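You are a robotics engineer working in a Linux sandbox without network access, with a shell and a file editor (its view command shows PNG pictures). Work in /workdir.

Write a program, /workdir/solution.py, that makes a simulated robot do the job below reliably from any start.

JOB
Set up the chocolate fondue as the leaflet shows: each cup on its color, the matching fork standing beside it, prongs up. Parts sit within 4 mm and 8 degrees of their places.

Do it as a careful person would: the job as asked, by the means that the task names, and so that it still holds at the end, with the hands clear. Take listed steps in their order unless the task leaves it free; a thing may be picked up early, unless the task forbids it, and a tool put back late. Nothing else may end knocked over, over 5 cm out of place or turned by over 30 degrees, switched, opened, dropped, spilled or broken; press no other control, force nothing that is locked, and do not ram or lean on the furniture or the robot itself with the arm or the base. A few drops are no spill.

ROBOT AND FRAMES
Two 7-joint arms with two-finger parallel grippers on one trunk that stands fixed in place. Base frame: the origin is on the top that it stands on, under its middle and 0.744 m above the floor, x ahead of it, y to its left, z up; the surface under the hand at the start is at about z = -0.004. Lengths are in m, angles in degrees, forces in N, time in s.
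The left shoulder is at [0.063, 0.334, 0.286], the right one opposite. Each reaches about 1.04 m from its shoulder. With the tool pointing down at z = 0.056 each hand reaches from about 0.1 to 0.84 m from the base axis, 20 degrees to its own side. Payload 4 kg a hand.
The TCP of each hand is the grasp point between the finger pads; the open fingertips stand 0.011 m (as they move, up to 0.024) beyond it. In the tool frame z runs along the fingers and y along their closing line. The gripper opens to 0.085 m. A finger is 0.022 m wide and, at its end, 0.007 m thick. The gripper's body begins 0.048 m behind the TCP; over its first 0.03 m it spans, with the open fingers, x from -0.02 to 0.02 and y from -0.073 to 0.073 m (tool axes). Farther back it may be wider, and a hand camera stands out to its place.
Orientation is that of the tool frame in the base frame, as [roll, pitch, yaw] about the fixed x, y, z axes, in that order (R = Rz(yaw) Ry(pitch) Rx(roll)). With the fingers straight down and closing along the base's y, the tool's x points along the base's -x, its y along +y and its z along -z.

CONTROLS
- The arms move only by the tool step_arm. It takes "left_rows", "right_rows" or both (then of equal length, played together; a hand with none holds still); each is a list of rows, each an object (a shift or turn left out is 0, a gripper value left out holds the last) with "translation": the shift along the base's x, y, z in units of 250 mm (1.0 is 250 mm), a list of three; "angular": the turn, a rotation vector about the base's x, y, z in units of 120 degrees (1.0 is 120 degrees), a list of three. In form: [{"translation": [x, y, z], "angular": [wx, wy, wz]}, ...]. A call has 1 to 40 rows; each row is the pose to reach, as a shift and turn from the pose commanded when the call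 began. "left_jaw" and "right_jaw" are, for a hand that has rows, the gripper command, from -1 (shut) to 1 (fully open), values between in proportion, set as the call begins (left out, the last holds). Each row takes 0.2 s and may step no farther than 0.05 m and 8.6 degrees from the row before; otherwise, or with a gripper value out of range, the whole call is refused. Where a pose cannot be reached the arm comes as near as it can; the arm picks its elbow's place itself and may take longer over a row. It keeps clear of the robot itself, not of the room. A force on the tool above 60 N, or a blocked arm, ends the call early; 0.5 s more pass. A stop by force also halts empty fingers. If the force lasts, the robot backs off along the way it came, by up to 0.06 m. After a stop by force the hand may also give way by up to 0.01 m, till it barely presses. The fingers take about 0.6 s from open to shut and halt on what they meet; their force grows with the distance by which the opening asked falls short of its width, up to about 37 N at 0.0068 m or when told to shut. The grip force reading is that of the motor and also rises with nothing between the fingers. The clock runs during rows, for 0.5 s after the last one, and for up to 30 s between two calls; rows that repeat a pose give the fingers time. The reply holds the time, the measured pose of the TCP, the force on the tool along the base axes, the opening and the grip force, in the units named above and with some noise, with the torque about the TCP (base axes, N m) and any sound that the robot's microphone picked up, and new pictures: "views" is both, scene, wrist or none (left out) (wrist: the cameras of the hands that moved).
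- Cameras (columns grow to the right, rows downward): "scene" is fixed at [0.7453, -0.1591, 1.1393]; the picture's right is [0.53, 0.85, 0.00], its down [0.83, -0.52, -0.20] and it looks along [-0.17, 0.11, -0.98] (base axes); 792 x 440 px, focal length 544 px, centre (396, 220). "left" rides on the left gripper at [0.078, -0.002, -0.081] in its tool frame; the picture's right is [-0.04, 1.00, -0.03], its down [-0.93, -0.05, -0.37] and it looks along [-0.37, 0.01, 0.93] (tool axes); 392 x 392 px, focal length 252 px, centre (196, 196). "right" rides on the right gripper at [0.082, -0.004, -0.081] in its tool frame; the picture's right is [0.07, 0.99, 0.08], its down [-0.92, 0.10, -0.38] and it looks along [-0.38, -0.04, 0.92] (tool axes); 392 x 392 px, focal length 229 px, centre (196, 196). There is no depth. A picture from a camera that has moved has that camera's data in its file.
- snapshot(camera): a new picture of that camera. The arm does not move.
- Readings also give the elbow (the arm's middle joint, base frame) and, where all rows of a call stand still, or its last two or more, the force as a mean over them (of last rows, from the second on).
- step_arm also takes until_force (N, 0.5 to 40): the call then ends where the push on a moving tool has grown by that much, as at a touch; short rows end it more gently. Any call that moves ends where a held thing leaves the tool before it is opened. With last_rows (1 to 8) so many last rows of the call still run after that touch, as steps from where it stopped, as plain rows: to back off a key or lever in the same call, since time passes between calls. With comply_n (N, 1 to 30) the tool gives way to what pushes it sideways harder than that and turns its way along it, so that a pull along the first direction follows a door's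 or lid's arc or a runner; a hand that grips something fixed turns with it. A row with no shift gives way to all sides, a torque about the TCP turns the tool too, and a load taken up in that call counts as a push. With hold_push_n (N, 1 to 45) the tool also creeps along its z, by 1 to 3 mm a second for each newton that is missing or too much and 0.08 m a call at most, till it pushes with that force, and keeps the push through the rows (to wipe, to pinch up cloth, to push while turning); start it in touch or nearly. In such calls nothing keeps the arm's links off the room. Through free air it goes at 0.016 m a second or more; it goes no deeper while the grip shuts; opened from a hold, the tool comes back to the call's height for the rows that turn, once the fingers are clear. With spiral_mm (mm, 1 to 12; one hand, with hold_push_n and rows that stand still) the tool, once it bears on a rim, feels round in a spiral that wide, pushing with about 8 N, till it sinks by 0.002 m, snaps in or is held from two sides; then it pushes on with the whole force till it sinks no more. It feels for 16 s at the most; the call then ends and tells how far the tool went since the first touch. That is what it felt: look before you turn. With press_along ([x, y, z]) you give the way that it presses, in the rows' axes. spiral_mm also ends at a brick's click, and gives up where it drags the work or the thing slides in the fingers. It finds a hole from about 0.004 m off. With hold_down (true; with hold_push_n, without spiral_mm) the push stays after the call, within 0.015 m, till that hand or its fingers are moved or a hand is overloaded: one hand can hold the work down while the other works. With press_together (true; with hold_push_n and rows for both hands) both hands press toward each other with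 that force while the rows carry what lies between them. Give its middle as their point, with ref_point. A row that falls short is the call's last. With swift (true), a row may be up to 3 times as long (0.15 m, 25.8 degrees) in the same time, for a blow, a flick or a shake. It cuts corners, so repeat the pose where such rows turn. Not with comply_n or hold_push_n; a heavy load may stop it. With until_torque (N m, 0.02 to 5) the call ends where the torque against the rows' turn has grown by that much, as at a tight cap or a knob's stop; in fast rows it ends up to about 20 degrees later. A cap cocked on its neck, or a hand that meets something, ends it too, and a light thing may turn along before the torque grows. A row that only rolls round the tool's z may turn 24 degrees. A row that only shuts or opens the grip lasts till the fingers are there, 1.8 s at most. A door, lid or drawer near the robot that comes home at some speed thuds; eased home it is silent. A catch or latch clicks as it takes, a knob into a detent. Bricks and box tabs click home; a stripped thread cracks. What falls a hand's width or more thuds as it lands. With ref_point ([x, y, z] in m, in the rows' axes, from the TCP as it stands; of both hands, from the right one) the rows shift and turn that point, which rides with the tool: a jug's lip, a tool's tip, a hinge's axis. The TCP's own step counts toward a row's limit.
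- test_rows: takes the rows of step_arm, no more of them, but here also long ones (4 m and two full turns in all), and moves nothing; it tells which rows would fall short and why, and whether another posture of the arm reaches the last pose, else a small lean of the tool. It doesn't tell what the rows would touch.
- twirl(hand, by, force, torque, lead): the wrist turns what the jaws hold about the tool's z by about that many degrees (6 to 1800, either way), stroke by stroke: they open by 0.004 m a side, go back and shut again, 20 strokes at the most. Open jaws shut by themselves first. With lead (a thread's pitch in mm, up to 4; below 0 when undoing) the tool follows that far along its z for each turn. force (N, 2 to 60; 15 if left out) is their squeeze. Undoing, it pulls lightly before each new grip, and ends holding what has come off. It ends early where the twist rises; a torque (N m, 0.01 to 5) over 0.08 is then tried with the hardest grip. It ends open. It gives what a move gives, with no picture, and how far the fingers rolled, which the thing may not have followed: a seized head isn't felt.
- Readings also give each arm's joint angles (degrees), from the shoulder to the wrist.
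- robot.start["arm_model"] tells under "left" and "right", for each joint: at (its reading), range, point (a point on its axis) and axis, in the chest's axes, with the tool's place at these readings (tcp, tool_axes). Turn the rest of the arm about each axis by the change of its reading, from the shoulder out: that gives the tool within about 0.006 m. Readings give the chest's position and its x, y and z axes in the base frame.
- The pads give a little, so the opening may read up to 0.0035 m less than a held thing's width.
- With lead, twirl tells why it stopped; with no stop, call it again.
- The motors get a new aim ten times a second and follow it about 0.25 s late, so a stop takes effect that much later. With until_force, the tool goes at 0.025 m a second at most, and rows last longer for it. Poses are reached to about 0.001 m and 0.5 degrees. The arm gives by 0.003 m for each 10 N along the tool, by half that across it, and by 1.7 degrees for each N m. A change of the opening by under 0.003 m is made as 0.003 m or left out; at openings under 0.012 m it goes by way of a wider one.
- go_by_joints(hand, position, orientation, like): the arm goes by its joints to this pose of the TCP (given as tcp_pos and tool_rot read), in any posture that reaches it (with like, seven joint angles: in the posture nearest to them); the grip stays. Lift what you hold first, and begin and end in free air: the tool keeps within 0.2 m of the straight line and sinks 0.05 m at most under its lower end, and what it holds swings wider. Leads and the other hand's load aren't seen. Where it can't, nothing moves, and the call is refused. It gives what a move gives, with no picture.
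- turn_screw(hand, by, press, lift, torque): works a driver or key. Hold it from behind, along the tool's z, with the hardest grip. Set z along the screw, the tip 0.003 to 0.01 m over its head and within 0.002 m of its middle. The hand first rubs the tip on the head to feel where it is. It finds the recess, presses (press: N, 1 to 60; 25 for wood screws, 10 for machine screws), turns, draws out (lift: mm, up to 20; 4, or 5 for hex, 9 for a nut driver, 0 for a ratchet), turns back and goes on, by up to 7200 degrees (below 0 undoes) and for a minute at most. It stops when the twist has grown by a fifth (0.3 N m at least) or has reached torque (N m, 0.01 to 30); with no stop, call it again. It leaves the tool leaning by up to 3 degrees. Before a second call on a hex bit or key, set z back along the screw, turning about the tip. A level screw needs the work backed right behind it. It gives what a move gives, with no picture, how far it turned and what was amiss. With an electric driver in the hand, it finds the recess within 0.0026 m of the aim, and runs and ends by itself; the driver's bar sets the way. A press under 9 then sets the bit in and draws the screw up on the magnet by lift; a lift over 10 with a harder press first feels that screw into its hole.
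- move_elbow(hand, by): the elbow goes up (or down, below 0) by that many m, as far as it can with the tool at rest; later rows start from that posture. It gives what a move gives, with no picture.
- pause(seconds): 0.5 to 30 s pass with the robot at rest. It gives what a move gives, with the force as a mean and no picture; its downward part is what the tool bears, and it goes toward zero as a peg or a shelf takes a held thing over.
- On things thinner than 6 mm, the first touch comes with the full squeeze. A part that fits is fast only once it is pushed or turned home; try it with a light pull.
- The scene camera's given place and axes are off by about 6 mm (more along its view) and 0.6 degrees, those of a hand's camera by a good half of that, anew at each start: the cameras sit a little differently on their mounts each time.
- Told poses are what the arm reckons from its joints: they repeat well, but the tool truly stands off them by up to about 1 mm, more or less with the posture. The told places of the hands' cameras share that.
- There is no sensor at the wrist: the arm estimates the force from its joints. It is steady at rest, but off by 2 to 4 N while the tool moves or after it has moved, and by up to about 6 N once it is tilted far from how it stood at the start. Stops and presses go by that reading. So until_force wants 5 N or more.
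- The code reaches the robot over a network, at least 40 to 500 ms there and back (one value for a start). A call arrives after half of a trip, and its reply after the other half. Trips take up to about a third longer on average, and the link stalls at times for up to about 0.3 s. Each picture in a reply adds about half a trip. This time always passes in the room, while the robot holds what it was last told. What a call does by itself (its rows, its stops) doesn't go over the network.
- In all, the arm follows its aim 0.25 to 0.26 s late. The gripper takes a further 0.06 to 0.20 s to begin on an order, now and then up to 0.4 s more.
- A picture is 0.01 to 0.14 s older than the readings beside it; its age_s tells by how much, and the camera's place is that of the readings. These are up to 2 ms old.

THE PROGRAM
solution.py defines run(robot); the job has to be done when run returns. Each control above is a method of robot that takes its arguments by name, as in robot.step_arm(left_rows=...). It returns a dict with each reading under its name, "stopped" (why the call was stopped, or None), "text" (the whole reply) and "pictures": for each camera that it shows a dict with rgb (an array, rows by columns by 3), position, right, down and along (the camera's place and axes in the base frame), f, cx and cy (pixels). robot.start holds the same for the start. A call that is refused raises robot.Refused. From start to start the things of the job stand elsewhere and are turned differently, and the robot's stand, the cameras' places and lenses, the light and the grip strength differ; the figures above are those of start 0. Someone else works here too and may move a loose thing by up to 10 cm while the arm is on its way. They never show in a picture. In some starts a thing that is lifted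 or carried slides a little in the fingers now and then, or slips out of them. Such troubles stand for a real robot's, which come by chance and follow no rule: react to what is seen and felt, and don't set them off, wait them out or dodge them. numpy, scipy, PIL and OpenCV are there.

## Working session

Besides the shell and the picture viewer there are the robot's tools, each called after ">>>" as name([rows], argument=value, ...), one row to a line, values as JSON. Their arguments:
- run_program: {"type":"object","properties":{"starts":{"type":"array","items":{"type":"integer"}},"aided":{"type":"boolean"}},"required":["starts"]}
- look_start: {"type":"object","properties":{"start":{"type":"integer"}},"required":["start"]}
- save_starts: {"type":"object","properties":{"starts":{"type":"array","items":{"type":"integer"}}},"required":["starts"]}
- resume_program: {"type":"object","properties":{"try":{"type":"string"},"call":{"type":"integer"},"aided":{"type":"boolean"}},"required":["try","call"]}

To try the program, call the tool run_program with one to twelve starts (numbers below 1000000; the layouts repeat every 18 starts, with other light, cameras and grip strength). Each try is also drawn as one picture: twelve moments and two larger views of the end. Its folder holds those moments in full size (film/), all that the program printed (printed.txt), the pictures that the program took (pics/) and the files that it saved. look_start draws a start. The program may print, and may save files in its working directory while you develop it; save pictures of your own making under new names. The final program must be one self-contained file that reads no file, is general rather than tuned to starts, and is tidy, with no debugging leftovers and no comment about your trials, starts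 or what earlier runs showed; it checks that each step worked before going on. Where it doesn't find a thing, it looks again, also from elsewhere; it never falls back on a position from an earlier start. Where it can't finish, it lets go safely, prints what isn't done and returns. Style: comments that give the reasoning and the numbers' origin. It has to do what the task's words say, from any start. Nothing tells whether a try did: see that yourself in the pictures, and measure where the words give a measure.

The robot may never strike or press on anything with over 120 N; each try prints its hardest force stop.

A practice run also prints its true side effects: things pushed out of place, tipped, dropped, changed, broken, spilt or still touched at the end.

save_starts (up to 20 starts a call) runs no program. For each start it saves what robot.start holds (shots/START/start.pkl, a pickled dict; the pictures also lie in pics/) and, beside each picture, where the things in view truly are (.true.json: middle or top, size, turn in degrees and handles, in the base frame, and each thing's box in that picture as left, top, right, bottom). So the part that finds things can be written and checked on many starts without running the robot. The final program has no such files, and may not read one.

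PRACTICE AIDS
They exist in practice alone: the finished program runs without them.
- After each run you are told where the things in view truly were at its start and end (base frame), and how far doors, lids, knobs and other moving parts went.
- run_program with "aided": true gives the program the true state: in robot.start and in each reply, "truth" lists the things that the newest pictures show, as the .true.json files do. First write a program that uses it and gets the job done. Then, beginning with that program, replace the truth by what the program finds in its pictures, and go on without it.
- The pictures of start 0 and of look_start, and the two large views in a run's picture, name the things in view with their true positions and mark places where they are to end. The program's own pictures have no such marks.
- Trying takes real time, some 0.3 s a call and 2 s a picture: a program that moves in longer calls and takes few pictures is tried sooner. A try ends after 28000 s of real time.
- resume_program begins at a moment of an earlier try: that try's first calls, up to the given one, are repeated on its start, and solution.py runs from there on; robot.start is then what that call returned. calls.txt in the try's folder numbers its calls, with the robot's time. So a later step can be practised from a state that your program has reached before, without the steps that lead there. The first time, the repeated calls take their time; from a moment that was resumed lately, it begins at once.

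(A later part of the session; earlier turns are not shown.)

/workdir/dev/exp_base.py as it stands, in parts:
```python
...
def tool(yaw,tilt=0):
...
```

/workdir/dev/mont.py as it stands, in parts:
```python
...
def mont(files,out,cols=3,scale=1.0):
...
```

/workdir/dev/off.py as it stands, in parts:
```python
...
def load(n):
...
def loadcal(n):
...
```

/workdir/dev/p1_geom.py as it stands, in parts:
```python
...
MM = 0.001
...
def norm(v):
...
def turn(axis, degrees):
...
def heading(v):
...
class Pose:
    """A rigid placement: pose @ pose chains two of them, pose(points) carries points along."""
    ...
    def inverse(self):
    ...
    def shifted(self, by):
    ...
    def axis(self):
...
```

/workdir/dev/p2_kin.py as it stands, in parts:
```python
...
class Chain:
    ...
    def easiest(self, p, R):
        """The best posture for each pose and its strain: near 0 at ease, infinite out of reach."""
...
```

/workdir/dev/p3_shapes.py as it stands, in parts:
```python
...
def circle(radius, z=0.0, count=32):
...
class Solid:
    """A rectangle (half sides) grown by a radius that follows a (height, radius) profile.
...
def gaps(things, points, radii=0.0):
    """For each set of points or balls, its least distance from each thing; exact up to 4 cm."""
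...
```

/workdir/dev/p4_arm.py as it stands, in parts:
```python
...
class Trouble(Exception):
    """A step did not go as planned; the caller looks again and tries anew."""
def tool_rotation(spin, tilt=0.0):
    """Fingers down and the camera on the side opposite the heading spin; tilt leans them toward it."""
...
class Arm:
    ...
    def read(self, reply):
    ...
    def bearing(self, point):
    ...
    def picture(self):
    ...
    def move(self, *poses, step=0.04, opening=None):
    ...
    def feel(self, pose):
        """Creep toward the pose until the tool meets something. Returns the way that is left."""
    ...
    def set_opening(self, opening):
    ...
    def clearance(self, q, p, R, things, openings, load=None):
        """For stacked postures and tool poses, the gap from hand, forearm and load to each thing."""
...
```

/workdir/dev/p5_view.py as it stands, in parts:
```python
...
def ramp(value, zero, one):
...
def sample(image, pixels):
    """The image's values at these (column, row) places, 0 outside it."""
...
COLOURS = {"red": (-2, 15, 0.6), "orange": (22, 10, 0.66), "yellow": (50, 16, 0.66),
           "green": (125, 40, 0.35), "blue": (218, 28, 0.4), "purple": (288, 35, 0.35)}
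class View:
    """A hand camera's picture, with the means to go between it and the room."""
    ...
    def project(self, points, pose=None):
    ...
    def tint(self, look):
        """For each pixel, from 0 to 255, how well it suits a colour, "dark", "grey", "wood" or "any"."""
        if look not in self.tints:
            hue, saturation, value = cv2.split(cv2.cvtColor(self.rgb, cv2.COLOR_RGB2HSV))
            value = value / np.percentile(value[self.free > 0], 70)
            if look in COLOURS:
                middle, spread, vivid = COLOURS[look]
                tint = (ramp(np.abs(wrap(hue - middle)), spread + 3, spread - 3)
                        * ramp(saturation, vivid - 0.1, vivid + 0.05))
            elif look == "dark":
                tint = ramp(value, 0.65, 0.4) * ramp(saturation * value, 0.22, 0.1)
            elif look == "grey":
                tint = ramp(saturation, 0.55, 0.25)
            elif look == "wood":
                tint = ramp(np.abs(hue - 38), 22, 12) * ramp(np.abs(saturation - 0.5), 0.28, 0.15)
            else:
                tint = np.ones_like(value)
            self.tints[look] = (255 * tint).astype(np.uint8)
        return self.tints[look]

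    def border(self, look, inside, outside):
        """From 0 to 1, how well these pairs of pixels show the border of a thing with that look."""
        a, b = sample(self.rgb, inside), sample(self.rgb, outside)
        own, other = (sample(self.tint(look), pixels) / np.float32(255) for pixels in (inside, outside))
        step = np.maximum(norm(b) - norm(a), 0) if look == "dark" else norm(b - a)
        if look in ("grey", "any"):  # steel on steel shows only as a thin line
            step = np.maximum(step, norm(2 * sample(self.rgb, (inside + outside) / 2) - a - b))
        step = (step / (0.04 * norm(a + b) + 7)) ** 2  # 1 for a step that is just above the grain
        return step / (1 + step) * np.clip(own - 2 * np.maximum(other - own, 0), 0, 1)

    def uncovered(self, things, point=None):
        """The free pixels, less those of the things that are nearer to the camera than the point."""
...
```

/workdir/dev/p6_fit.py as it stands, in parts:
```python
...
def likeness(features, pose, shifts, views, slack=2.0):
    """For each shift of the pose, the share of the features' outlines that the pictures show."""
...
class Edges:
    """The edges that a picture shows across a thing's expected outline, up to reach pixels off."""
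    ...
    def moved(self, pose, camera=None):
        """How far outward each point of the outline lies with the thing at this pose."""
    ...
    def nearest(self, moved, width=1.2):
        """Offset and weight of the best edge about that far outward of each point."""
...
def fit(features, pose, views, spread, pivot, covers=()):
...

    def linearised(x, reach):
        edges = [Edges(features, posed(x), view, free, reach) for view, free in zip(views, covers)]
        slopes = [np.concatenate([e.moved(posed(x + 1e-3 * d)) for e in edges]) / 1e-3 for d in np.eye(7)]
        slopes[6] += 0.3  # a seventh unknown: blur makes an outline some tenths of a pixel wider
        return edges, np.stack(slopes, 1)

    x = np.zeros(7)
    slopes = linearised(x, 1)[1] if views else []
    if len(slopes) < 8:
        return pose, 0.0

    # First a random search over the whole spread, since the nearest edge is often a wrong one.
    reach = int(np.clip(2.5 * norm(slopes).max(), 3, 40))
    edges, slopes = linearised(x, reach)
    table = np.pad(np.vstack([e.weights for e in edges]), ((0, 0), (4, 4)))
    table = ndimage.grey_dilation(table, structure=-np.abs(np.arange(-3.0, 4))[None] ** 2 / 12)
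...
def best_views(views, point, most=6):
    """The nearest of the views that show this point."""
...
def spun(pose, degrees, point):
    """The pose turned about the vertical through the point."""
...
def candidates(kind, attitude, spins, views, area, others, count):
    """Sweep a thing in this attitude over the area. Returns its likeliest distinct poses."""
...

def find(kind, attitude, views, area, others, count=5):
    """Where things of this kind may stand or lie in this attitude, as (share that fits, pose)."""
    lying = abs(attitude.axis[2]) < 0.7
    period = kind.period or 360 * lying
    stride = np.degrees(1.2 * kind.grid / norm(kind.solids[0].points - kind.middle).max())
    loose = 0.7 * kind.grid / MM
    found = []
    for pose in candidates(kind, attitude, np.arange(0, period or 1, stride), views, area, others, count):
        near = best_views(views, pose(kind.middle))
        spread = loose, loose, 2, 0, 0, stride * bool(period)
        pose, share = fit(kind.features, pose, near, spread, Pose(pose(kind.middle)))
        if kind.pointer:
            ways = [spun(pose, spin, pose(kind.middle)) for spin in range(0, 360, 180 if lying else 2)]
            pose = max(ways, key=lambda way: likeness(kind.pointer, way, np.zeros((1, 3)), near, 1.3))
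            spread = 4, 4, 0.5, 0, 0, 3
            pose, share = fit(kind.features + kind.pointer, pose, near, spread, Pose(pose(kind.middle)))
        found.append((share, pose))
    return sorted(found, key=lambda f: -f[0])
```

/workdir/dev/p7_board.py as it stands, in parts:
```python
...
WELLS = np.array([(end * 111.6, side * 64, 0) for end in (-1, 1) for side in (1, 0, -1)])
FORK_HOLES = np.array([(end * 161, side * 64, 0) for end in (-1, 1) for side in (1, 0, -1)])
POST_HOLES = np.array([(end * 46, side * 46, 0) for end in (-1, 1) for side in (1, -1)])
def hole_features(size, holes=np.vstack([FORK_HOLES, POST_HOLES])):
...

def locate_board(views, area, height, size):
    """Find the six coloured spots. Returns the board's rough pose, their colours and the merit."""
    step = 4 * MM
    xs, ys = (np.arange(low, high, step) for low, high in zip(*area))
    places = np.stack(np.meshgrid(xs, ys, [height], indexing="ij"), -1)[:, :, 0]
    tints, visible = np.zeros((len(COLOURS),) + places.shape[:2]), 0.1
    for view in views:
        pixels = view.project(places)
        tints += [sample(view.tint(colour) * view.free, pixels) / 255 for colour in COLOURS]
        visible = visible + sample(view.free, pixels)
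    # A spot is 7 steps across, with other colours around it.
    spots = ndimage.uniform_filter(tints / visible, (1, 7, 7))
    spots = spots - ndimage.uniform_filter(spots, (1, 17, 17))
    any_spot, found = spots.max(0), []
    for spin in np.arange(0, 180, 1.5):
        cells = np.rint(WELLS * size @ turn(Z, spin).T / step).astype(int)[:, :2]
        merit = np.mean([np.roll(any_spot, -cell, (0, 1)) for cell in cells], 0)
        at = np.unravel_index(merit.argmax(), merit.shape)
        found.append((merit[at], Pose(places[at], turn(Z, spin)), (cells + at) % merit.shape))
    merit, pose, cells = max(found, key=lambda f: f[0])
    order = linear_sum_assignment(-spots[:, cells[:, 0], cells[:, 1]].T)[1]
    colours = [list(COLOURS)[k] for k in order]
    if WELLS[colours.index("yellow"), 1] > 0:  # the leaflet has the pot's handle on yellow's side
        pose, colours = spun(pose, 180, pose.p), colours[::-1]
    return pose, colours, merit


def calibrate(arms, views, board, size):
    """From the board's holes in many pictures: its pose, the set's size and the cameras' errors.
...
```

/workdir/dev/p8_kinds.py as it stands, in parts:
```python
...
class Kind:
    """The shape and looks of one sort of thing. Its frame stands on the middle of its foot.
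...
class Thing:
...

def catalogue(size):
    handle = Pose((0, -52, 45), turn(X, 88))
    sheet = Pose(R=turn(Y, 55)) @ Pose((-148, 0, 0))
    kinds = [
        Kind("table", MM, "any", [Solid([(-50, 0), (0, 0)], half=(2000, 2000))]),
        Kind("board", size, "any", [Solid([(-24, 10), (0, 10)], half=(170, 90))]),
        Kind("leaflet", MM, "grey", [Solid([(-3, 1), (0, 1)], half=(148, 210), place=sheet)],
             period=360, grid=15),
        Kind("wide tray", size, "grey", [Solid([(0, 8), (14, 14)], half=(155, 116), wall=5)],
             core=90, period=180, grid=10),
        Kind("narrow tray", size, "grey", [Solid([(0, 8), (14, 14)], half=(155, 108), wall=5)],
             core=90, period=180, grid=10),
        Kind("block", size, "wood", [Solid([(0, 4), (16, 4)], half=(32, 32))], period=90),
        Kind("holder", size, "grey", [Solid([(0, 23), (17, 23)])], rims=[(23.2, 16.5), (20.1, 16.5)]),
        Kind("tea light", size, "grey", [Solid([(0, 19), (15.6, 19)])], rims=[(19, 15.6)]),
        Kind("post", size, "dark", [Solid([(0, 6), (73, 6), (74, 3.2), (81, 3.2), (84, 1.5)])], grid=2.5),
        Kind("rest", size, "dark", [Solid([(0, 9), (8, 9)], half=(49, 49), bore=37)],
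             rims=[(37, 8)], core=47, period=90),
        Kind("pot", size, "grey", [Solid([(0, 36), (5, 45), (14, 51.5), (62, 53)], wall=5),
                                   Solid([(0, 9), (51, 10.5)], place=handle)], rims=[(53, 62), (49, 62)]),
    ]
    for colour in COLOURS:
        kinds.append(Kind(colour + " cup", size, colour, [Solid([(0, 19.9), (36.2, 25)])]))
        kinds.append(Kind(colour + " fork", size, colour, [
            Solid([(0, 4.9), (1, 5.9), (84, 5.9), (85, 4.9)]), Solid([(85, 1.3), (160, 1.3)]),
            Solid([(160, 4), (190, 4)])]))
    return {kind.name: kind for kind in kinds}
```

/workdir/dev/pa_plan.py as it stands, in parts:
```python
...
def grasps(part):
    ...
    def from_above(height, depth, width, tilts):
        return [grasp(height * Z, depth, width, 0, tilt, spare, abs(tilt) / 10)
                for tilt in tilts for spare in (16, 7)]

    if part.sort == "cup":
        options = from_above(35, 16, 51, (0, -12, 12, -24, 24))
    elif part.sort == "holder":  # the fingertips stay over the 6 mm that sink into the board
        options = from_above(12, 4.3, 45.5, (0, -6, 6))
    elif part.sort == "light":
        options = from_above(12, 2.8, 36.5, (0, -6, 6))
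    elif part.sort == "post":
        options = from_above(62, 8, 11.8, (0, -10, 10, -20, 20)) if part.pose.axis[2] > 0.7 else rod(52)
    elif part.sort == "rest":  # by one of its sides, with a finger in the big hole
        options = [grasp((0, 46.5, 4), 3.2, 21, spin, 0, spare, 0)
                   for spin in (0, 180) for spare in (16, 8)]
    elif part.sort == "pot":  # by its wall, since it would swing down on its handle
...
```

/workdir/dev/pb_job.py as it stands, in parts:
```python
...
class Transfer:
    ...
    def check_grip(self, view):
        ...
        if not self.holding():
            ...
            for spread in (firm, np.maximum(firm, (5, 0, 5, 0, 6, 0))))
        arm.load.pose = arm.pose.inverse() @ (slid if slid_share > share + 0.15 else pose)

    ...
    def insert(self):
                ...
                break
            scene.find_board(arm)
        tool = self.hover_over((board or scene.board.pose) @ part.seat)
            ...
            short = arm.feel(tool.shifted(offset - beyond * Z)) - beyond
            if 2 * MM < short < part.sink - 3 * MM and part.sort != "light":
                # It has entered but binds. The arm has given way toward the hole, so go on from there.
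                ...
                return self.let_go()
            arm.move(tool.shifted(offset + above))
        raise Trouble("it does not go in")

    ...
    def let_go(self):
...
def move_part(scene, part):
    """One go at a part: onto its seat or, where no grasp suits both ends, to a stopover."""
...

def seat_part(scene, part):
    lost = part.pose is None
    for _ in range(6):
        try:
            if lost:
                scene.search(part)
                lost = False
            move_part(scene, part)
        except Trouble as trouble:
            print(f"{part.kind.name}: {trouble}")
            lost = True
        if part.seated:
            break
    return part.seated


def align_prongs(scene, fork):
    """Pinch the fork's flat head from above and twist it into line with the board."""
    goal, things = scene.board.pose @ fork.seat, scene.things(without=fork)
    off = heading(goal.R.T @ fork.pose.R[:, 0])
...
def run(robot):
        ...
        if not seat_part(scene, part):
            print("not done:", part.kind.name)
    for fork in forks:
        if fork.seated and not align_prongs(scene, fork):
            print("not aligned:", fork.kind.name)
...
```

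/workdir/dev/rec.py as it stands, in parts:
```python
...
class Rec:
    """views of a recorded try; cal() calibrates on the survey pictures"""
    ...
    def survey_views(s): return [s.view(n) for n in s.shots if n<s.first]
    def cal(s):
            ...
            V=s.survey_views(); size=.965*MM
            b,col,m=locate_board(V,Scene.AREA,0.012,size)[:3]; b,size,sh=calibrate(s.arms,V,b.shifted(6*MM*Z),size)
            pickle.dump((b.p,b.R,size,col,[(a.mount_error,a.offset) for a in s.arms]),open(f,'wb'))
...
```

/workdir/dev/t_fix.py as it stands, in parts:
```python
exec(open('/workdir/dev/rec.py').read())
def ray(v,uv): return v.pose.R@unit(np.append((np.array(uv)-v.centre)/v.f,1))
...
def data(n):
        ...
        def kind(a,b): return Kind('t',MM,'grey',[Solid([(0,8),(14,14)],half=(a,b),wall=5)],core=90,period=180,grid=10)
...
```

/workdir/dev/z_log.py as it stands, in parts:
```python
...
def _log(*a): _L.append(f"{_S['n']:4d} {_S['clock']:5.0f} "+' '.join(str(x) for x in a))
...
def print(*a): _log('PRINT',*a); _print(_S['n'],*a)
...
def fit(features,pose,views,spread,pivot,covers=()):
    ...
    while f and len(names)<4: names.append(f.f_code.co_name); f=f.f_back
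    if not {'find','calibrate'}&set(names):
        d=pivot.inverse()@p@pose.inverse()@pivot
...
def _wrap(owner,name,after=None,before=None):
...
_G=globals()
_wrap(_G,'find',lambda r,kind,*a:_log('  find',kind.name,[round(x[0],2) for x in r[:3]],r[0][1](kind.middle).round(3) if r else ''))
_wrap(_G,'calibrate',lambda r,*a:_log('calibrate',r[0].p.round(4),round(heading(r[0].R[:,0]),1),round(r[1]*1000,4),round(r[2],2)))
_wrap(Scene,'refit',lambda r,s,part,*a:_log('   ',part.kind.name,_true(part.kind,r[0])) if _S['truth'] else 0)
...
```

View /workdir/pics/m.png

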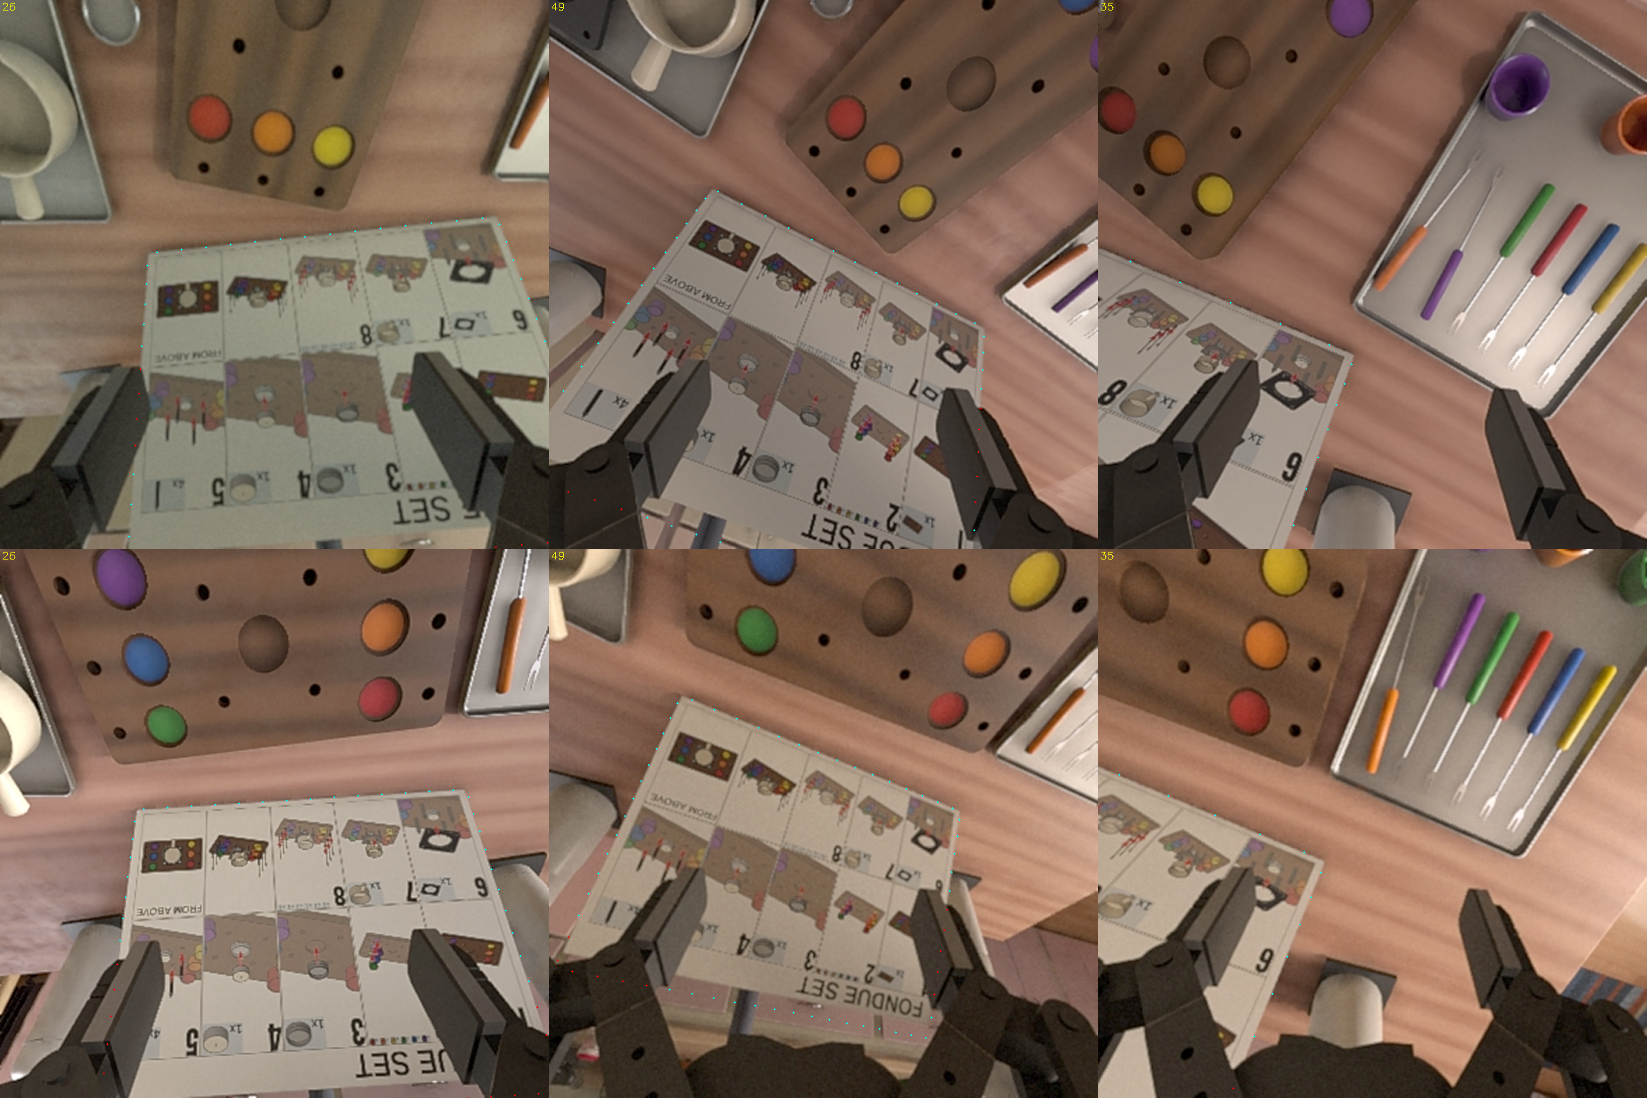

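```bash
cd /workdir && cat > dev/ed.py <<'EOF'
def sub(f,a,b,c=1):
    import glob
    f=glob.glob(f'/workdir/dev/{f}*')[0] if '/' not in f else f
    s=open(f).read(); assert a in s,(f,a); open(f,'w').write(s.replace(a,b,c))
def between(f,a,b,new):
    import glob
    f=glob.glob(f'/workdir/dev/{f}*')[0]; s=open(f).read(); i=s.index(a); j=s.index(b,i) if b else len(s)
    open(f,'w').write(s[:i]+new+s[j:])
EOF
python3 - <<'EOF'
exec(open('/workdir/dev/ed.py').read())
sub('p8','sheet = Pose(R=turn(Y, 55)) @','sheet = Pose(5 * Z, turn(Y, 60)) @')
sub('p5','''step = np.maximum(norm(b) - norm(a), 0) if look == "dark" else norm(b - a)''','''step = norm(np.maximum(b - a, 0) if look == "dark" else b - a)''')
EOF
cat > dev/t_leaf.py <<'EOF'
__name__='x'; exec(open('/workdir/dev/t_fix.py').read())
_b=View.border
def border(self,look,i,o):
    if look!='pale': return _b(self,look,i,o)
    a,b=sample(self.rgb,i)+1,sample(self.rgb,o)+1
    warm=lambda c:(c[...,0]-c[...,2])/c.max(-1)
    return ramp(warm(b)-warm(a),.03,.12)*sample(self.tint('grey'),i)/255
View.border=border
for n in ['014_0','014_5',91,92,94,96,100,101,102,106,107]:
    V,size,table=data(n); K=catalogue(size); tb=[Thing(K['table'],Pose(table*Z))]; out=[]
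    for look,grid in(('grey',15),('pale',15),('pale',10)):
        k=K['leaflet']; k.features=[(k.features[0][0],look)]; k.grid=grid*MM; k.period=70; t=time.time()
        F=find(k,Pose(table*Z,turn(Z,-35)),V,[(.15,-.3),(.42,.3)],tb,4)
        out.append(f"{look}{grid} {F[0][0]:.2f} {F[0][1].p[:2].round(3)} {heading(F[0][1].R[:,0]):.0f} /{F[1][0]:.2f} {time.time()-t:.0f}s")
    print(n,' | '.join(out))
EOF
python3 dev/t_leaf.py
```

```text
014_0 grey15 0.69 [ 0.282 -0.053] -5 /0.32 0s | pale15 0.69 [ 0.282 -0.053] -5 /0.48 0s | pale10 0.72 [ 0.282 -0.053] -5 /0.48 1s
014_5 grey15 0.62 [ 0.276 -0.034] -7 /0.21 0s | pale15 0.63 [ 0.276 -0.034] -7 /0.39 0s | pale10 0.62 [ 0.276 -0.034] -7 /0.41 1s
91 grey15 0.84 [0.287 0.034] 17 /0.54 0s | pale15 0.85 [0.287 0.035] 17 /0.50 0s | pale10 0.84 [0.287 0.034] 17 /0.62 1s
92 grey15 0.67 [ 0.292 -0.045] 1 /0.21 0s | pale15 0.73 [ 0.292 -0.045] 1 /0.19 0s | pale10 0.73 [ 0.292 -0.045] 1 /0.41 1s
94 grey15 0.19 [ 0.197 -0.117] -28 /0.19 0s | pale15 0.81 [ 0.278 -0.055] -3 /0.24 0s | pale10 0.56 [ 0.276 -0.074] -3 /0.12 0s
96 grey15 0.62 [ 0.295 -0.044] 4 /0.27 0s | pale15 0.66 [ 0.294 -0.043] 4 /0.17 0s | pale10 0.57 [ 0.294 -0.043] 4 /0.48 1s
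100 grey15 0.56 [0.284 0.024] -5 /0.26 0s | pale15 0.84 [ 0.276 -0.066] -5 /0.49 0s | pale10 0.84 [ 0.276 -0.066] -5 /0.53 1s
101 grey15 0.82 [ 0.259 -0.007] 3 /0.58 0s | pale15 0.78 [ 0.259 -0.007] 3 /0.48 0s | pale10 0.79 [ 0.259 -0.007] 3 /0.53 1s
102 grey15 0.76 [ 0.322 -0.03 ] 12 /0.24 0s | pale15 0.79 [ 0.322 -0.029] 12 /0.49 0s | pale10 0.87 [ 0.322 -0.031] 12 /0.52 1s
106 grey15 0.70 [ 0.285 -0.024] -4 /0.29 0s | pale15 0.80 [ 0.285 -0.024] -4 /0.12 0s | pale10 0.73 [ 0.284 -0.027] -4 /0.56 1s
107 grey15 0.83 [ 0.295 -0.008] 13 /0.44 0s | pale15 0.90 [ 0.295 -0.008] 13 /0.36 0s | pale10 0.90 [ 0.295 -0.008] 13 /0.53 1s
```

```bash
cd /workdir && python3 - <<'EOF'
exec(open('/workdir/dev/ed.py').read())
sub('p5','''        own, other = (sample(self.tint(look), pixels) / np.float32(255) for pixels in (inside, outside))
''','''        own, other = (sample(self.tint(look), pixels) / np.float32(255) for pixels in (inside, outside))
        if look == "pale":  # in any light, the wooden table is warmer in colour than steel or paper
            warmth = [(c[..., 0] - c[..., 2]) / (c.max(-1) + 1) for c in (a, b)]
            return own * ramp(warmth[1] - warmth[0], 0.03, 0.12)
''')
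sub('p5','elif look == "grey":','elif look in ("grey", "pale"):')
sub('p5','''how well it suits a colour, "dark", "grey", "wood" or "any"."""''','''how well it suits a colour or one of the other looks below."""''')
between('p8','        Kind("leaflet"','        Kind("block"','''        Kind("pillar", MM, "any", [Solid([(0, 65), (360, 75)])]),
        Kind("leaflet", MM, "pale", [Solid([(-3, 1), (0, 1)], half=(148, 210), place=sheet)],
             period=360, grid=15),
''')
sub('p8','def catalogue(size):','''def tray(half):
    return Kind("tray", MM, "pale", [Solid([(0, 8), (13.5, 14)], half=half, wall=5)],
                core=90, period=180, grid=10)


def catalogue(size):''')
sub('p8','[(0, 36), (5, 45), (14, 51.5), (62, 53)]','[(0, 34), (8, 37), (9, 48), (14, 51.5), (62, 53)]')
between('p6','def find(','','''def find(kind, attitude, views, area, others, count=5):
    """Where things of this kind may stand or lie in this attitude, as (share that fits, pose)."""
    lying = abs(attitude.axis[2]) < 0.7
    period = kind.period or 360 * lying
    stride = np.degrees(1.2 * kind.grid / norm(kind.solids[0].points - kind.middle).max())
    loose = 0.7 * kind.grid / MM
    found = []
    for pose in candidates(kind, attitude, np.arange(0, period or 1, stride), views, area, others, count):
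        near = best_views(views, pose(kind.middle))
        spread = loose, loose, 2, 0, 0, stride * bool(period)
        pose, share = fit(kind.features, pose, near, spread, Pose(pose(kind.middle)))
        if kind.pointer:
            ways = [spun(pose, spin, pose(kind.middle)) for spin in range(0, 360, 180 if lying else 2)]
            pose = max(ways, key=lambda way: likeness(kind.pointer, way, np.zeros((1, 3)), near, 1.3))
            spread = 4, 4, 0.5, 0, 0, 3
            pose = fit(kind.features + kind.pointer, pose, near, spread, Pose(pose(kind.middle)))[0]
        if gaps(others, pose(kind.middle)[None]).min() > 0:
            found.append((share, pose))
    return sorted(found, key=lambda f: -f[0])


def find_tray(views, area, table):
    """Trays differ by some centimetres, so find a usual one and then try other lengths and widths."""
    found, usual = [(0, None)], np.array([147.0, 112.0])
    for _, pose in find(tray(usual), table.pose, views, area, [table], 4)[:2]:
        half, near = usual, best_views(views, pose.p)
        for step in ((3, 0), (0, 3), (1, 0), (0, 1)):
            sizes = half + np.outer(range(-4, 5), step)
            fits = [fit(tray(size).features, pose, near, (7, 7, 0, 0, 0, 1), pose) for size in sizes]
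            best = np.argmax([share for _, share in fits])
            half, (pose, share) = sizes[best], fits[best]
        found.append((share, Thing(tray(half), Pose((*pose.p[:2], table.pose.p[2]), pose.R))))
    return max(found, key=lambda f: f[0])


''')
EOF
cat > dev/t_tray.py <<'EOF'
__name__='x'; exec(open('/workdir/dev/t_fix.py').read())
for n in ['014_0','014_5',91,92,94,96,100,101,102,106,107]:
    V,size,table=data(n); K=catalogue(size); tb=Thing(K['table'],Pose(table*Z)); out=[]; t=time.time()
    for area in([(.3,-.6),(.7,-.15)],[(.3,.15),(.7,.6)]):
        s,T=find_tray(V,area,tb); out.append(f'{s:.2f} {T.kind.solids[0].half[:2]*1000} {T.pose.p[:2].round(3)} {heading(T.pose.R[:,0]):.0f}')
    F=find(K['leaflet'],tb.pose,V,[(.2,-.2),(.4,.2)],[tb],8)
    print(n,out,f"{F[0][0]:.2f} {F[0][1].p[:2].round(3)} {heading(F[0][1].R[:,0]):.0f} /{F[1][0]:.2f} {time.time()-t:.0f}s")
EOF
python3 dev/t_tray.py
```

```text
014_0 ['0.73 [151. 115.] [ 0.45  -0.401] 167', '0.79 [149. 112.] [0.534 0.263] 168'] 0.75 [ 0.282 -0.052] -5 /0.49 12s
014_5 ['0.68 [142. 110.] [ 0.502 -0.357] 174', '0.67 [152. 115.] [0.528 0.329] 169'] 0.62 [ 0.276 -0.034] -7 /0.40 12s
91 ['0.63 [141. 115.] [ 0.587 -0.293] 3', '0.61 [145. 109.] [0.437 0.373] 16'] 0.57 [0.27  0.089] 17 /0.57 12s
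92 ['0.70 [152. 121.] [ 0.514 -0.31 ] 177', '0.56 [150. 112.] [0.516 0.369] 179'] 0.75 [ 0.292 -0.045] 1 /0.44 10s
94 ['0.62 [152. 109.] [ 0.491 -0.409] 175', '0.73 [145. 109.] [0.563 0.264] 164'] 0.81 [ 0.277 -0.055] -3 /0.43 11s
96 ['0.77 [156. 111.] [ 0.513 -0.401] 175', '0.79 [147. 110.] [0.507 0.275] 166'] 0.66 [ 0.295 -0.044] 4 /0.46 15s
100 ['0.63 [147. 116.] [ 0.447 -0.391] 164', '0.64 [144. 108.] [0.55  0.281] 166'] 0.83 [ 0.276 -0.066] -5 /0.53 11s
101 ['0.87 [151. 106.] [ 0.498 -0.265] 178', '0.72 [154. 115.] [0.483 0.402] 10'] 0.75 [ 0.259 -0.007] 3 /0.46 13s
102 ['0.62 [155. 124.] [ 0.588 -0.313] 11', '0.71 [151. 112.] [0.482 0.336] 11'] 0.83 [ 0.322 -0.03 ] 12 /0.49 13s
106 ['0.76 [156. 124.] [ 0.49  -0.303] 175', '0.52 [149. 111.] [0.547 0.386] 173'] 0.80 [ 0.286 -0.024] -4 /0.41 11s
107 ['0.68 [141. 118.] [ 0.547 -0.264] 8', '0.67 [151. 113.] [0.463 0.426] 21'] 0.90 [ 0.295 -0.008] 13 /0.56 13s
```

```bash
cd /workdir && cat > dev/p9_scene.py <<'EOF'
# ---------------------------------------------------------------- what stands where

class Part(Thing):
    """A thing with a seat on the board, into which it sinks by so much and with so much play (mm)."""

    def __init__(self, kind, seat, sink, play):
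        super().__init__(kind, None)
        self.sort = kind.name.split()[-1]
        # A fork's prongs spread along its own y, and on the leaflet along the board.
        self.seat = Pose(np.multiply(seat, kind.size), turn(Z, 90 * (self.sort == "fork")))
        self.sink, self.play = sink * kind.size, play * MM
        self.seated = False
        self.origin = None  # where it was first picked up
        self.failed = []  # tool poses at which taking it went wrong


class Scene:
    """Keeps the poses of all things on the table, as the two hand cameras find them."""

    AREA = np.array([(0.15, -0.68), (0.85, 0.68)])  # all that the hands can reach
    SURE = 0.33  # a true fit has about half of its outline on edges or more

    def __init__(self, arms):
        self.arms, self.kinds = arms, catalogue(0.965 * MM)
        self.table = Thing(self.kinds["table"], Pose())
        self.board, self.parts, self.trays, self.blocks = None, [], [], []
        self.pillars = [Thing(self.kinds["pillar"], Pose(arm.chain.shoulder * (1, 1, 0))) for arm in arms]
        # Until the leaflet is found, keep off one anywhere between the arms.
        self.leaflets = [Thing(self.kinds["leaflet"], Pose((0.36, y, 0))) for y in (-0.1, 0.1)]

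    def things(self, without=None):
        things = [self.table, self.board] + self.pillars + self.leaflets + self.trays + self.blocks + self.parts
        return [thing for thing in things if thing and thing.pose and thing is not without]

    def travel(self, arm, goal, things=None):
        """Only one arm is out at a time, so they can't meet."""
        things = things or self.things()
        for other in self.arms:
            if other is not arm and norm(other.pose.p - other.home.p) > 0.02:
                other.travel(other.home, things)
        arm.travel(goal, things)

    # ---- looking

    def look_at(self, arm, point, distance, spin=0, tilt=-12):
        """Take a picture from as near to this standpoint as the arm comes. Returns one view or none.

        Spin 0 has the camera on the far side. The part of its picture that the fingers leave free
        looks 12 degrees inward, so tilt -12 looks straight down."""
        # Things may not be where they are thought to be, so keep over the tallest of them.
        tops = [part.pose(part.kind.skin)[:, 2].max() for part in self.parts if part.pose]
        things = self.things() + [Thing(self.table.kind, Pose(max(tops, default=0.09) * Z))]
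        changes = np.array(list(itertools.product(
            range(-60, 61, 20), range(-24, 25, 8), (-0.06, -0.03, 0, 0.05, 0.1, 0.15))))
        R = np.array([tool_rotation(arm.bearing(point) + 180 + spin + s, tilt + t) for s, t, _ in changes])
        sight = arm.camera + np.outer(distance + changes[:, 2], turn(Y, -12) @ Z)
        p = point - np.einsum("nij,nj->ni", R, sight)
        q, cost = arm.chain.easiest(p, R)
        cost += np.abs(changes) @ (1 / 30, 1 / 12, 1 / 0.05)
        cost[arm.clearance(q, p, R, things, [arm.opening], arm.load).min(1) < 0.02] = np.inf
        best = cost.argmin()
        if np.isinf(cost[best]):
            return []
        self.travel(arm, Pose(p[best], R[best]), things)
        return [arm.picture()]

    def look_around(self, point, distance=0.28, arm=None):
        """Pictures of one place from three sides."""
        arm = arm or min(self.arms, key=lambda arm: norm(arm.chain.shoulder - point))
        if arm.load is None:
            arm.set_opening(arm.FULL_OPENING)
        return [view for spin, tilt in ((-80, 8), (0, -20), (80, 8))
                for view in self.look_at(arm, point, distance, spin, tilt)]

    def look_over_half(self, arm, spin=0):
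        """Overlapping pictures of the half of the table on this arm's side."""
        side = np.sign(arm.chain.shoulder[1])
        arm.set_opening(arm.FULL_OPENING)
        return [view for x, y in ((0.42, 0.46), (0.6, 0.46), (0.6, 0.25), (0.42, 0.25), (0.52, 0.02))
                for view in self.look_at(arm, np.array([x, side * y, 0]), 0.34, spin)]

    # ---- finding

    def survey(self, spin):
        """Find the board, calibrate the cameras on it, and then find everything else."""
        size, views = self.kinds["board"].size, []
        for arm in self.arms:
            views += self.look_over_half(arm, spin)
            board, colours, merit = locate_board(views, self.AREA, dict.fromkeys(COLOURS, 0.012), size)
            if merit < 0.3:
                raise Trouble("the board is not to be seen")
            # Turns and tilts tell the camera's errors from the board's pose.
            for turned, tilt in ((-110, -12), (-70, 15), (0, -35), (70, 15), (110, -12)):
                views += self.look_at(arm, board.p, 0.27, turned, tilt)
            views += self.look_at(arm, np.array([0.34, 0, 0.03]), 0.38, -arm.bearing(board.p), 15)
        board, size, share = calibrate(self.arms, views, board.shifted(0.018 * Z), size)
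        if share < 0.6:
            raise Trouble("the board's holes are not to be seen")

        kinds = self.kinds = catalogue(size)
        self.board, self.table.pose = Thing(kinds["board"], board), Pose((board.p[2] - 24 * size) * Z)
        self.parts = (  # in the leaflet's order
            [Part(kinds[f"{c} cup"], well - 6 * Z, 6, 2) for c, well in zip(colours, WELLS)]
            + [Part(kinds["holder"], -6 * Z, 6, 1), Part(kinds["tea light"], 3 * Z, 8, 1.3)]
            + [Part(kinds["post"], hole - 16 * Z, 16, 1.2) for hole in POST_HOLES]
            + [Part(kinds["rest"], 58 * Z, 10, 1.8), Part(kinds["pot"], 58 * Z, 8, 2)]
            + [Part(kinds[f"{c} fork"], hole - 18 * Z, 18, 1.2) for c, hole in zip(colours, FORK_HOLES)])
        leaflet = kinds["leaflet"]
        for _, pose in find(leaflet, self.table.pose, views, [(0.2, -0.2), (0.4, 0.2)], [self.table], 8)[:1]:
            pose, share = fit(leaflet.features, pose, best_views(views, pose.p), (2, 40, 0, 0, 0, 0.5), pose)
            if share > 0.45:
                self.leaflets = [Thing(leaflet, pose)]
        self.take_stock(views)

    def take_stock(self, views):
        """Find the parts that are not yet seated, the two trays and the block that holds the posts."""
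        loose = [part for part in self.parts if not part.seated]
        for part in loose:
            part.pose = None
        self.trays, self.blocks = [], []
        # The small plain parts come last, when the places of the others are ruled out.
        plain = [part for part in loose if part.sort in ("holder", "light", "post")]
        for parts in ([part for part in loose if part not in plain], plain):
            self.find_parts(parts, views, self.AREA)
        for area in ([(0.3, -0.6), (0.7, -0.15)], [(0.3, 0.15), (0.7, 0.6)]):
            share, found = find_tray(views, area, self.table)
            self.trays += [found] * (share > self.SURE)
        block = self.kinds["block"]
        for share, pose in find(block, self.table.pose.shifted(4 * block.size * Z), views,
                                [(0.3, 0.15), (0.7, 0.6)], [self.table], 3)[:1]:
            self.blocks += [Thing(block, pose)] * (share > 0.45)
        for part in loose:
            if part.pose:
                self.set_on_floor(part)

    def find_parts(self, parts, views, area):
        """Give each part a place of its own, so that all of them together fit the pictures best."""
        found = [(kind, share, pose) for kind, part in {part.kind: part for part in parts}.items()
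                 for attitude in self.attitudes(part)[:1]
                 for share, pose in find(kind, attitude, views, area, self.things(), 8 if part.sort == "post" else 4)
                 if share > self.SURE]
        centres = np.array([pose(kind.middle) for kind, _, pose in found])
        merit, poses = np.zeros((len(parts), len(found))), {}
        for (kind, share, pose), centre in zip(found, centres):
            place = np.argmax(norm(centres - centre) < 0.011)
            for k, part in enumerate(parts):
                if part.kind is kind and share > merit[k, place]:
                    merit[k, place], poses[k, place] = share, pose
        for k, place in zip(*linear_sum_assignment(-merit)):
            parts[k].pose = poses.get((k, place))

    def floor(self, point):
        """The height of the board, tray or table under this point."""
        for thing, level in [(self.board, 24)] + [(tray, 4) for tray in self.trays]:
            if np.all(np.abs(thing.pose.inverse()(point)[:2]) < thing.kind.solids[0].half[:2] + 0.012):
                return self.table.pose.p[2] + level * self.board.kind.size
        return self.table.pose.p[2]

    def set_on_floor(self, part):
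        """The floor's height is better known than a fitted one. The rest starts on strips 8 mm high."""
        over = part.pose(part.kind.solids[0].points)[:, 2].min() - self.floor(part.centre)
        for level in (0, 8 * part.kind.size):
            if abs(over - level) < 3 * MM:
                part.pose = part.pose.shifted((level - over) * Z)

    def attitudes(self, part):
        """The ways it can rest at the height of a tray's floor, the likeliest first."""
        kind, level = part.kind, self.table.pose.p[2] + 4 * part.kind.size
        upright = Pose((level + 8 * kind.size * (part.sort == "rest")) * Z)
        lying = Pose((-kind.middle[2], 0, level + kind.solids[0].radii.max()), turn(Y, 90))
        return {"fork": [lying], "post": [upright, lying]}.get(part.sort, [upright])

    def look_again(self, spin):
        """Something is not where it was, and it may have shoved other things: find them all anew."""
        views = [view for arm in self.arms for view in self.look_over_half(arm, spin)]
        self.find_board(views)
        self.take_stock(views)

    def refit(self, part, views, spread):
        """Fit a part near its pose, leaving out what other parts hide. Returns pose and share."""
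        kind, pivot = part.kind, Pose(part.centre)
        others = [other for other in self.parts if other is not part and other.pose]
        covers = [view.uncovered(others, part.centre) for view in views]
        pose, share = fit(kind.features, part.pose, views, spread, pivot, covers)
        if kind.pointer:
            pose = fit(kind.features + kind.pointer, pose, views, spread, pivot, covers)[0]
        return pose, share

    def fit_board(self, pose, views, spread):
        """Fit the board by its open holes, leaving out what the parts on it and in the hand hide."""
        seated = [part for part in self.parts if part.seated]
        holes = [feature for feature in hole_features(self.board.kind.size)
                 if all(norm(feature[0].mean(0)[:2] - part.seat.p[:2]) > MM for part in seated)]
        covers = [view.uncovered([Thing(part.kind, pose @ part.seat) for part in seated] + view.load)
                  for view in views]
        return fit(holes, pose, views, spread, pose, covers)

    def sight_board(self, view):
        """The board's pose as this hand sees it, which takes out the arm's own error. None if it moved."""
        board = self.board.pose
        pose, share = self.fit_board(board, [view], (1, 1, 0.5, 0, 0, 0.2))
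        if share > self.SURE:
            return pose if norm(pose.p - board.p) < 2 * MM else None
        # With the holes out of sight, the parts on it at least show whether it is still there.
        features = [(part.pose(part.kind.solids[0].points), part.kind.look)
                    for part in self.parts if part.seated and part.sort in ("cup", "rest")]
        share = fit(features, Pose(), [view], (1, 1, 1, 0, 0, 0.2), board, [view.uncovered(view.load)])[1]
        return board if share > 0.25 else None

    def find_board(self, views):
        """Find the board anew; what is seated on it has gone along with it."""
        old, size = self.board.pose, self.board.kind.size
        heights = {cup.kind.look: old.p[2] + (20 if cup.seated else -6) * size for cup in self.parts[:6]}
        found = []
        for pose in (old, locate_board(views, self.AREA, heights, size)[0].shifted(old.p[2] * Z)):
            for spread in ((6, 6, 0, 0, 0, 2), (1, 1, 0, 0, 0, 0.3)):
                pose, share = self.fit_board(pose, best_views(views, pose.p), spread)
            found.append((share, pose))
        share, pose = max(found, key=lambda one: one[0])
        if share < self.SURE:
            raise Trouble("the board is not to be found")
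        for thing in [self.board] + [part for part in self.parts if part.seated]:
            thing.pose = pose @ old.inverse() @ thing.pose


EOF
python3 - <<'EOF'
exec(open('/workdir/dev/ed.py').read())
sub('p7','''def locate_board(views, area, height, size):
    """Find the six coloured spots. Returns the board's rough pose, their colours and the merit."""''','''def locate_board(views, area, heights, size):
    """Find the six spots of colour, each at its height. Returns a rough pose, their order and the merit."""''')
sub('p7','[height], indexing','[0.0], indexing')
between('p7','    tints, visible = np.zeros((len(COLOURS)','    # A spot is','''    tints, visible = np.zeros((2, len(COLOURS)) + places.shape[:2])
    for view, (k, colour) in itertools.product(views, enumerate(COLOURS)):
        pixels = view.project(places + heights[colour] * Z)
        tints[k] += sample(view.tint(colour) * view.free, pixels) / 255
        visible[k] += sample(view.free, pixels)
''')
sub('p7','uniform_filter(tints / visible,','uniform_filter(tints / (visible + 0.1),')
sub('p6','slopes = linearised(x, 1)[1] if views else []','slopes = linearised(x, 1)[1] if views and features else []')
sub('pa','from_above(12, 2.8, 36.5','from_above(12, 2.5, 36.5')
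sub('pb','scene.find_board(arm)','scene.find_board(scene.look_around(scene.board.pose.p, arm=arm))')
between('pb','            if 2 * MM < short <','            arm.move(tool.shifted(offset + above))','''            if 2 * MM < short < part.sink - 3 * MM:
                # It has entered but binds. The arm has given way toward the hole, so go on from there.
                short = arm.feel(Pose(np.append(arm.pose.p[:2], tool.p[2] - beyond), tool.R)) - beyond
            if -3 * MM < short < max(part.sink / 2, 3 * MM):
                return self.let_go()
''')
sub('pb','(slid if slid_share > share + 0.15 else pose)','(slid if slid_share > share + 0.3 else pose)')
between('pb','def seat_part','def align','''def seat_part(scene, part):
    lost = part.pose is None
    for spin in (40, -40, 20, -20):
        try:
            if lost:
                scene.look_again(spin)
            if part.pose is None:
                raise Trouble("it is not to be found")
            lost = False
            move_part(scene, part)
        except Trouble as trouble:
            print(f"{part.kind.name}: {trouble}")
            lost = True
        if part.seated:
            break
    return part.seated


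''')
sub('pb','''            print("not done:", part.kind.name)
''','''            print("not done:", part.kind.name)
            break
''')
sub('/workdir/dev/rec.py','Scene.AREA,0.012,size)[:3]; b,size,sh=calibrate(s.arms,V,b.shifted(6*MM*Z)','Scene.AREA,dict.fromkeys(COLOURS,.012),size)[:3]; b,size,sh=calibrate(s.arms,V,b.shifted(18*MM*Z)')
sub('/workdir/dev/z_log.py',"{'find','calibrate'}","{'find','calibrate','find_tray'}")
sub('/workdir/dev/z_log.py',"_wrap(_G,'calibrate'","_wrap(_G,'find_tray',lambda r,*a:_log('  tray',round(r[0],2),r[1] and r[1].kind.solids[0].half,r[1] and r[1].pose.p.round(3)))\n_wrap(_G,'calibrate'")
sub('/workdir/dev/z_log.py',"for x in r[:3]]","for x in r[:6 if kind.name=='post' else 3]]")
EOF
cat > dev/t_scene.py <<'EOF'
exec(open('dev/rec.py').read())
def mkscene(n):
    if '_' in n:
        r=Rec(n); arms=r.arms; V=r.survey_views(); T=[t for v in V for t in v.truth or []]
    else:
        fake,V,T=load(int(n)); st=pickle.load(open('shots/0/start.pkl','rb'))
        arms=[Arm(NS(start=st),s) for s in('left','right')]
        for v in V: v.arm=arms[v.arm.side=='right']
    sc=Scene(arms); sc.look_at=lambda *a,**k:[]; sc.look_over_half=lambda arm,spin=0:[v for v in V if v.arm is arm]
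    return sc,V,T
_find=find; LOG=[]
def find(kind,*a,**k):
    F=_find(kind,*a,**k); LOG.append(kind.name[:3]+kind.name.split()[-1][0]+' '+'/'.join('%.2f'%f[0] for f in (F or [[0]])[:6 if kind.name=='post' else 2])); return F
if __name__=='__main__':
  for n in sys.argv[1:]:
    sc,V,T=mkscene(n); t=time.time(); LOG.clear(); sc.survey(0); bad=[]
    for p in sc.parts:
        k=p.kind; name=k.name
        if p.pose is None: bad.append(name+' MISSING'); continue
        tt=[x for x in T if name.split()[0] in x['name'].split() and name.split()[-1]==x['name'].split()[-1]]
        c=p.pose((0,-25*k.size*(name=='pot'),k.height/2))
        if tt:
            e=min((c-x['centre'] for x in tt),key=norm)*1000
            if norm(e)>2.3: bad.append(f'{name} {e.round(1)}')
    print(n,'%.0fs'%(time.time()-t),len(sc.trays),len(sc.blocks),len(sc.leaflets),bad,' '.join(l for l in LOG if l[:4] in ('holh','teal','posp','blob') or (l[:3]!='tra' and float(l.split()[-1][:4])<.5)))
    pickle.dump((sc.kinds['board'].size,[(f.kind.name,f.kind.solids[0].half[:2],f.pose.p,f.pose.R) for f in sc.things() if not isinstance(f,Part)],[(p.kind.name,p.pose and (p.pose.p,p.pose.R),p.seat.p,p.sink,p.play) for p in sc.parts]),open(f'dev/scene{n}.pkl','wb'))
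EOF
(python3 dev/t_scene.py 014_0 014_5 91 92 94 96 > /tmp/a.txt 2>&1 &  python3 dev/t_scene.py 100 101 102 106 107 > /tmp/b.txt 2>&1; wait); cat /tmp/a.txt /tmp/b.txt
```

```text
014_0 55s 2 1 1 ['yellow fork [-0.8 -1.6 -4.2]'] holh 0.73/0.52 teal 0.76/0.67 posp 0.70/0.60/0.59/0.58/0.43/0.12 blob 0.56/0.42
014_5 62s 2 1 1 ['yellow fork [-0.6  2.8 -0.1]'] bluf 0.48/0.39 holh 0.69/0.43 teal 0.82/0.65 posp 0.68/0.67/0.62/0.58/0.46/0.39 blob 0.71/0.25
91 56s 2 1 1 ['yellow cup [ 0.6  2.5 -0.1]', 'post [ 339.5 -683.6    0.6]', 'post [ 290.7 -637.2    0.4]', 'post [ 325.2 -670.4    0.9]'] resr 0.47/0.24 holh 0.65/0.53 teal 0.82/0.67 posp 0.74/0.55/0.52/0.50/0.49/0.49 blob 0.62/0.36
92 59s 2 1 1 [] bluc 0.44/0.15 resr 0.49/0.29 holh 0.64/0.41 teal 0.69/0.48 posp 0.60/0.54/0.43/0.41/0.20/0.19 blob 0.67/0.42
94 55s 2 1 1 ['green cup [ 3.1 -0.4 -0.4]', 'orange fork [ 1.8 -2.   0.3]', 'yellow fork [ 1.3 -2.6 -2.8]'] redc 0.48/0.26 orac 0.48/0.35 yelc 0.47/0.26 purc 0.39/0.12 holh 0.71/0.50 teal 0.82/0.63 posp 0.78/0.69/0.66/0.61/0.48/0.44 blob 0.63/0.39
96 50s 2 1 1 [] holh 0.73/0.47 teal 0.70/0.67 posp 0.83/0.79/0.77/0.67/0.56/0.54 blob 0.66/0.38
100 55s 2 1 1 [] holh 0.72/0.49 teal 0.79/0.64 posp 0.66/0.64/0.63/0.59/0.33/0.33 blob 0.56/0.34
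101 64s 2 1 1 [] holh 0.71/0.39 teal 0.71/0.69 posp 0.80/0.71/0.68/0.67/0.38/0.35 blob 0.64/0.33
102 58s 2 1 2 [] grec 0.49/0.17 purc 0.34/0.23 holh 0.67/0.42 teal 0.80/0.57 posp 0.71/0.67/0.62/0.58/0.24/0.23 blob 0.58/0.30
106 60s 2 1 1 [] holh 0.68/0.43 teal 0.79/0.60 posp 0.81/0.61/0.58/0.57/0.54/0.53 blob 0.58/0.43
107 63s 2 1 1 ['yellow cup [-2.9  0.6 -0.1]'] holh 0.74/0.50 teal 0.83/0.71 posp 0.70/0.65/0.63/0.62/0.38/0.38 blob 0.60/0.37
```

```bash
cd /workdir && cat >> dev/rec.py <<'EOF'
def crop(v,k,p,size=300,pad=25,look=None):
    """outline points coloured by the weight they get"""
    uv=v.project(p(k.solids[0].points)); c=(uv.min(0)+uv.max(0))/2; h=min((uv.max(0)-uv.min(0)).max()/2+pad,200); z=size/2/h
    M=np.array([[z,0,size/2-z*c[0]],[0,z,size/2-z*c[1]]]); im=cv2.warpAffine(np.ascontiguousarray(v.raw[...,::-1]),M,(size,size),flags=cv2.INTER_CUBIC); im=(255*(im/255.)**.7).astype('u1')
    e=Edges(k.features,p,v,v.free,3); o,w=e.nearest(np.full(len(e.points),.2))
    for u,ww in zip(e.pixels@M[:,:2].T+M[:,2],w): cv2.circle(im,tuple(u.round().astype(int).tolist()),2,(0,int(255*ww),int(255*(1-ww))),-1)
    cv2.putText(im,f"{v.arm.side[0]}{getattr(v,'n','')} {w.mean() if len(w) else 0:.2f}",(2,14),0,.5,(0,255,255),1)
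    return im
def scenefile(n):
    size,fx,parts=pickle.load(open(f'dev/scene{n}.pkl','rb')); K=catalogue(size)
    return [(K[nm],Pose(*p)) for nm,p,*_ in parts if p]
EOF
python3 - <<'EOF'
__name__='x'; exec(open('/workdir/dev/t_fix.py').read())
ims=[]
for n,nm,i in((91,'post',1),(102,'purple cup',0),(94,'purple cup',0),('014_0','yellow fork',0)):
    V,size,table=data(n); k,p=[x for x in scenefile(n) if x[0].name==nm][i]; b=best_views(V,p(k.middle)); ims+=[crop(v,k,p) for v in (b*6)[:6]]
arms,V,T,B,size=loadcal(91); k=catalogue(size)['post']; t=[t for t in T if 'post' in t['name']][0]; p=Pose(np.array(t['centre'])-42*size*Z); ims+=[crop(v,k,p) for v in best_views(V,p(k.middle))]
mont(ims,'pics/m.png',6,1)
EOF
```

```text
(no output)
```

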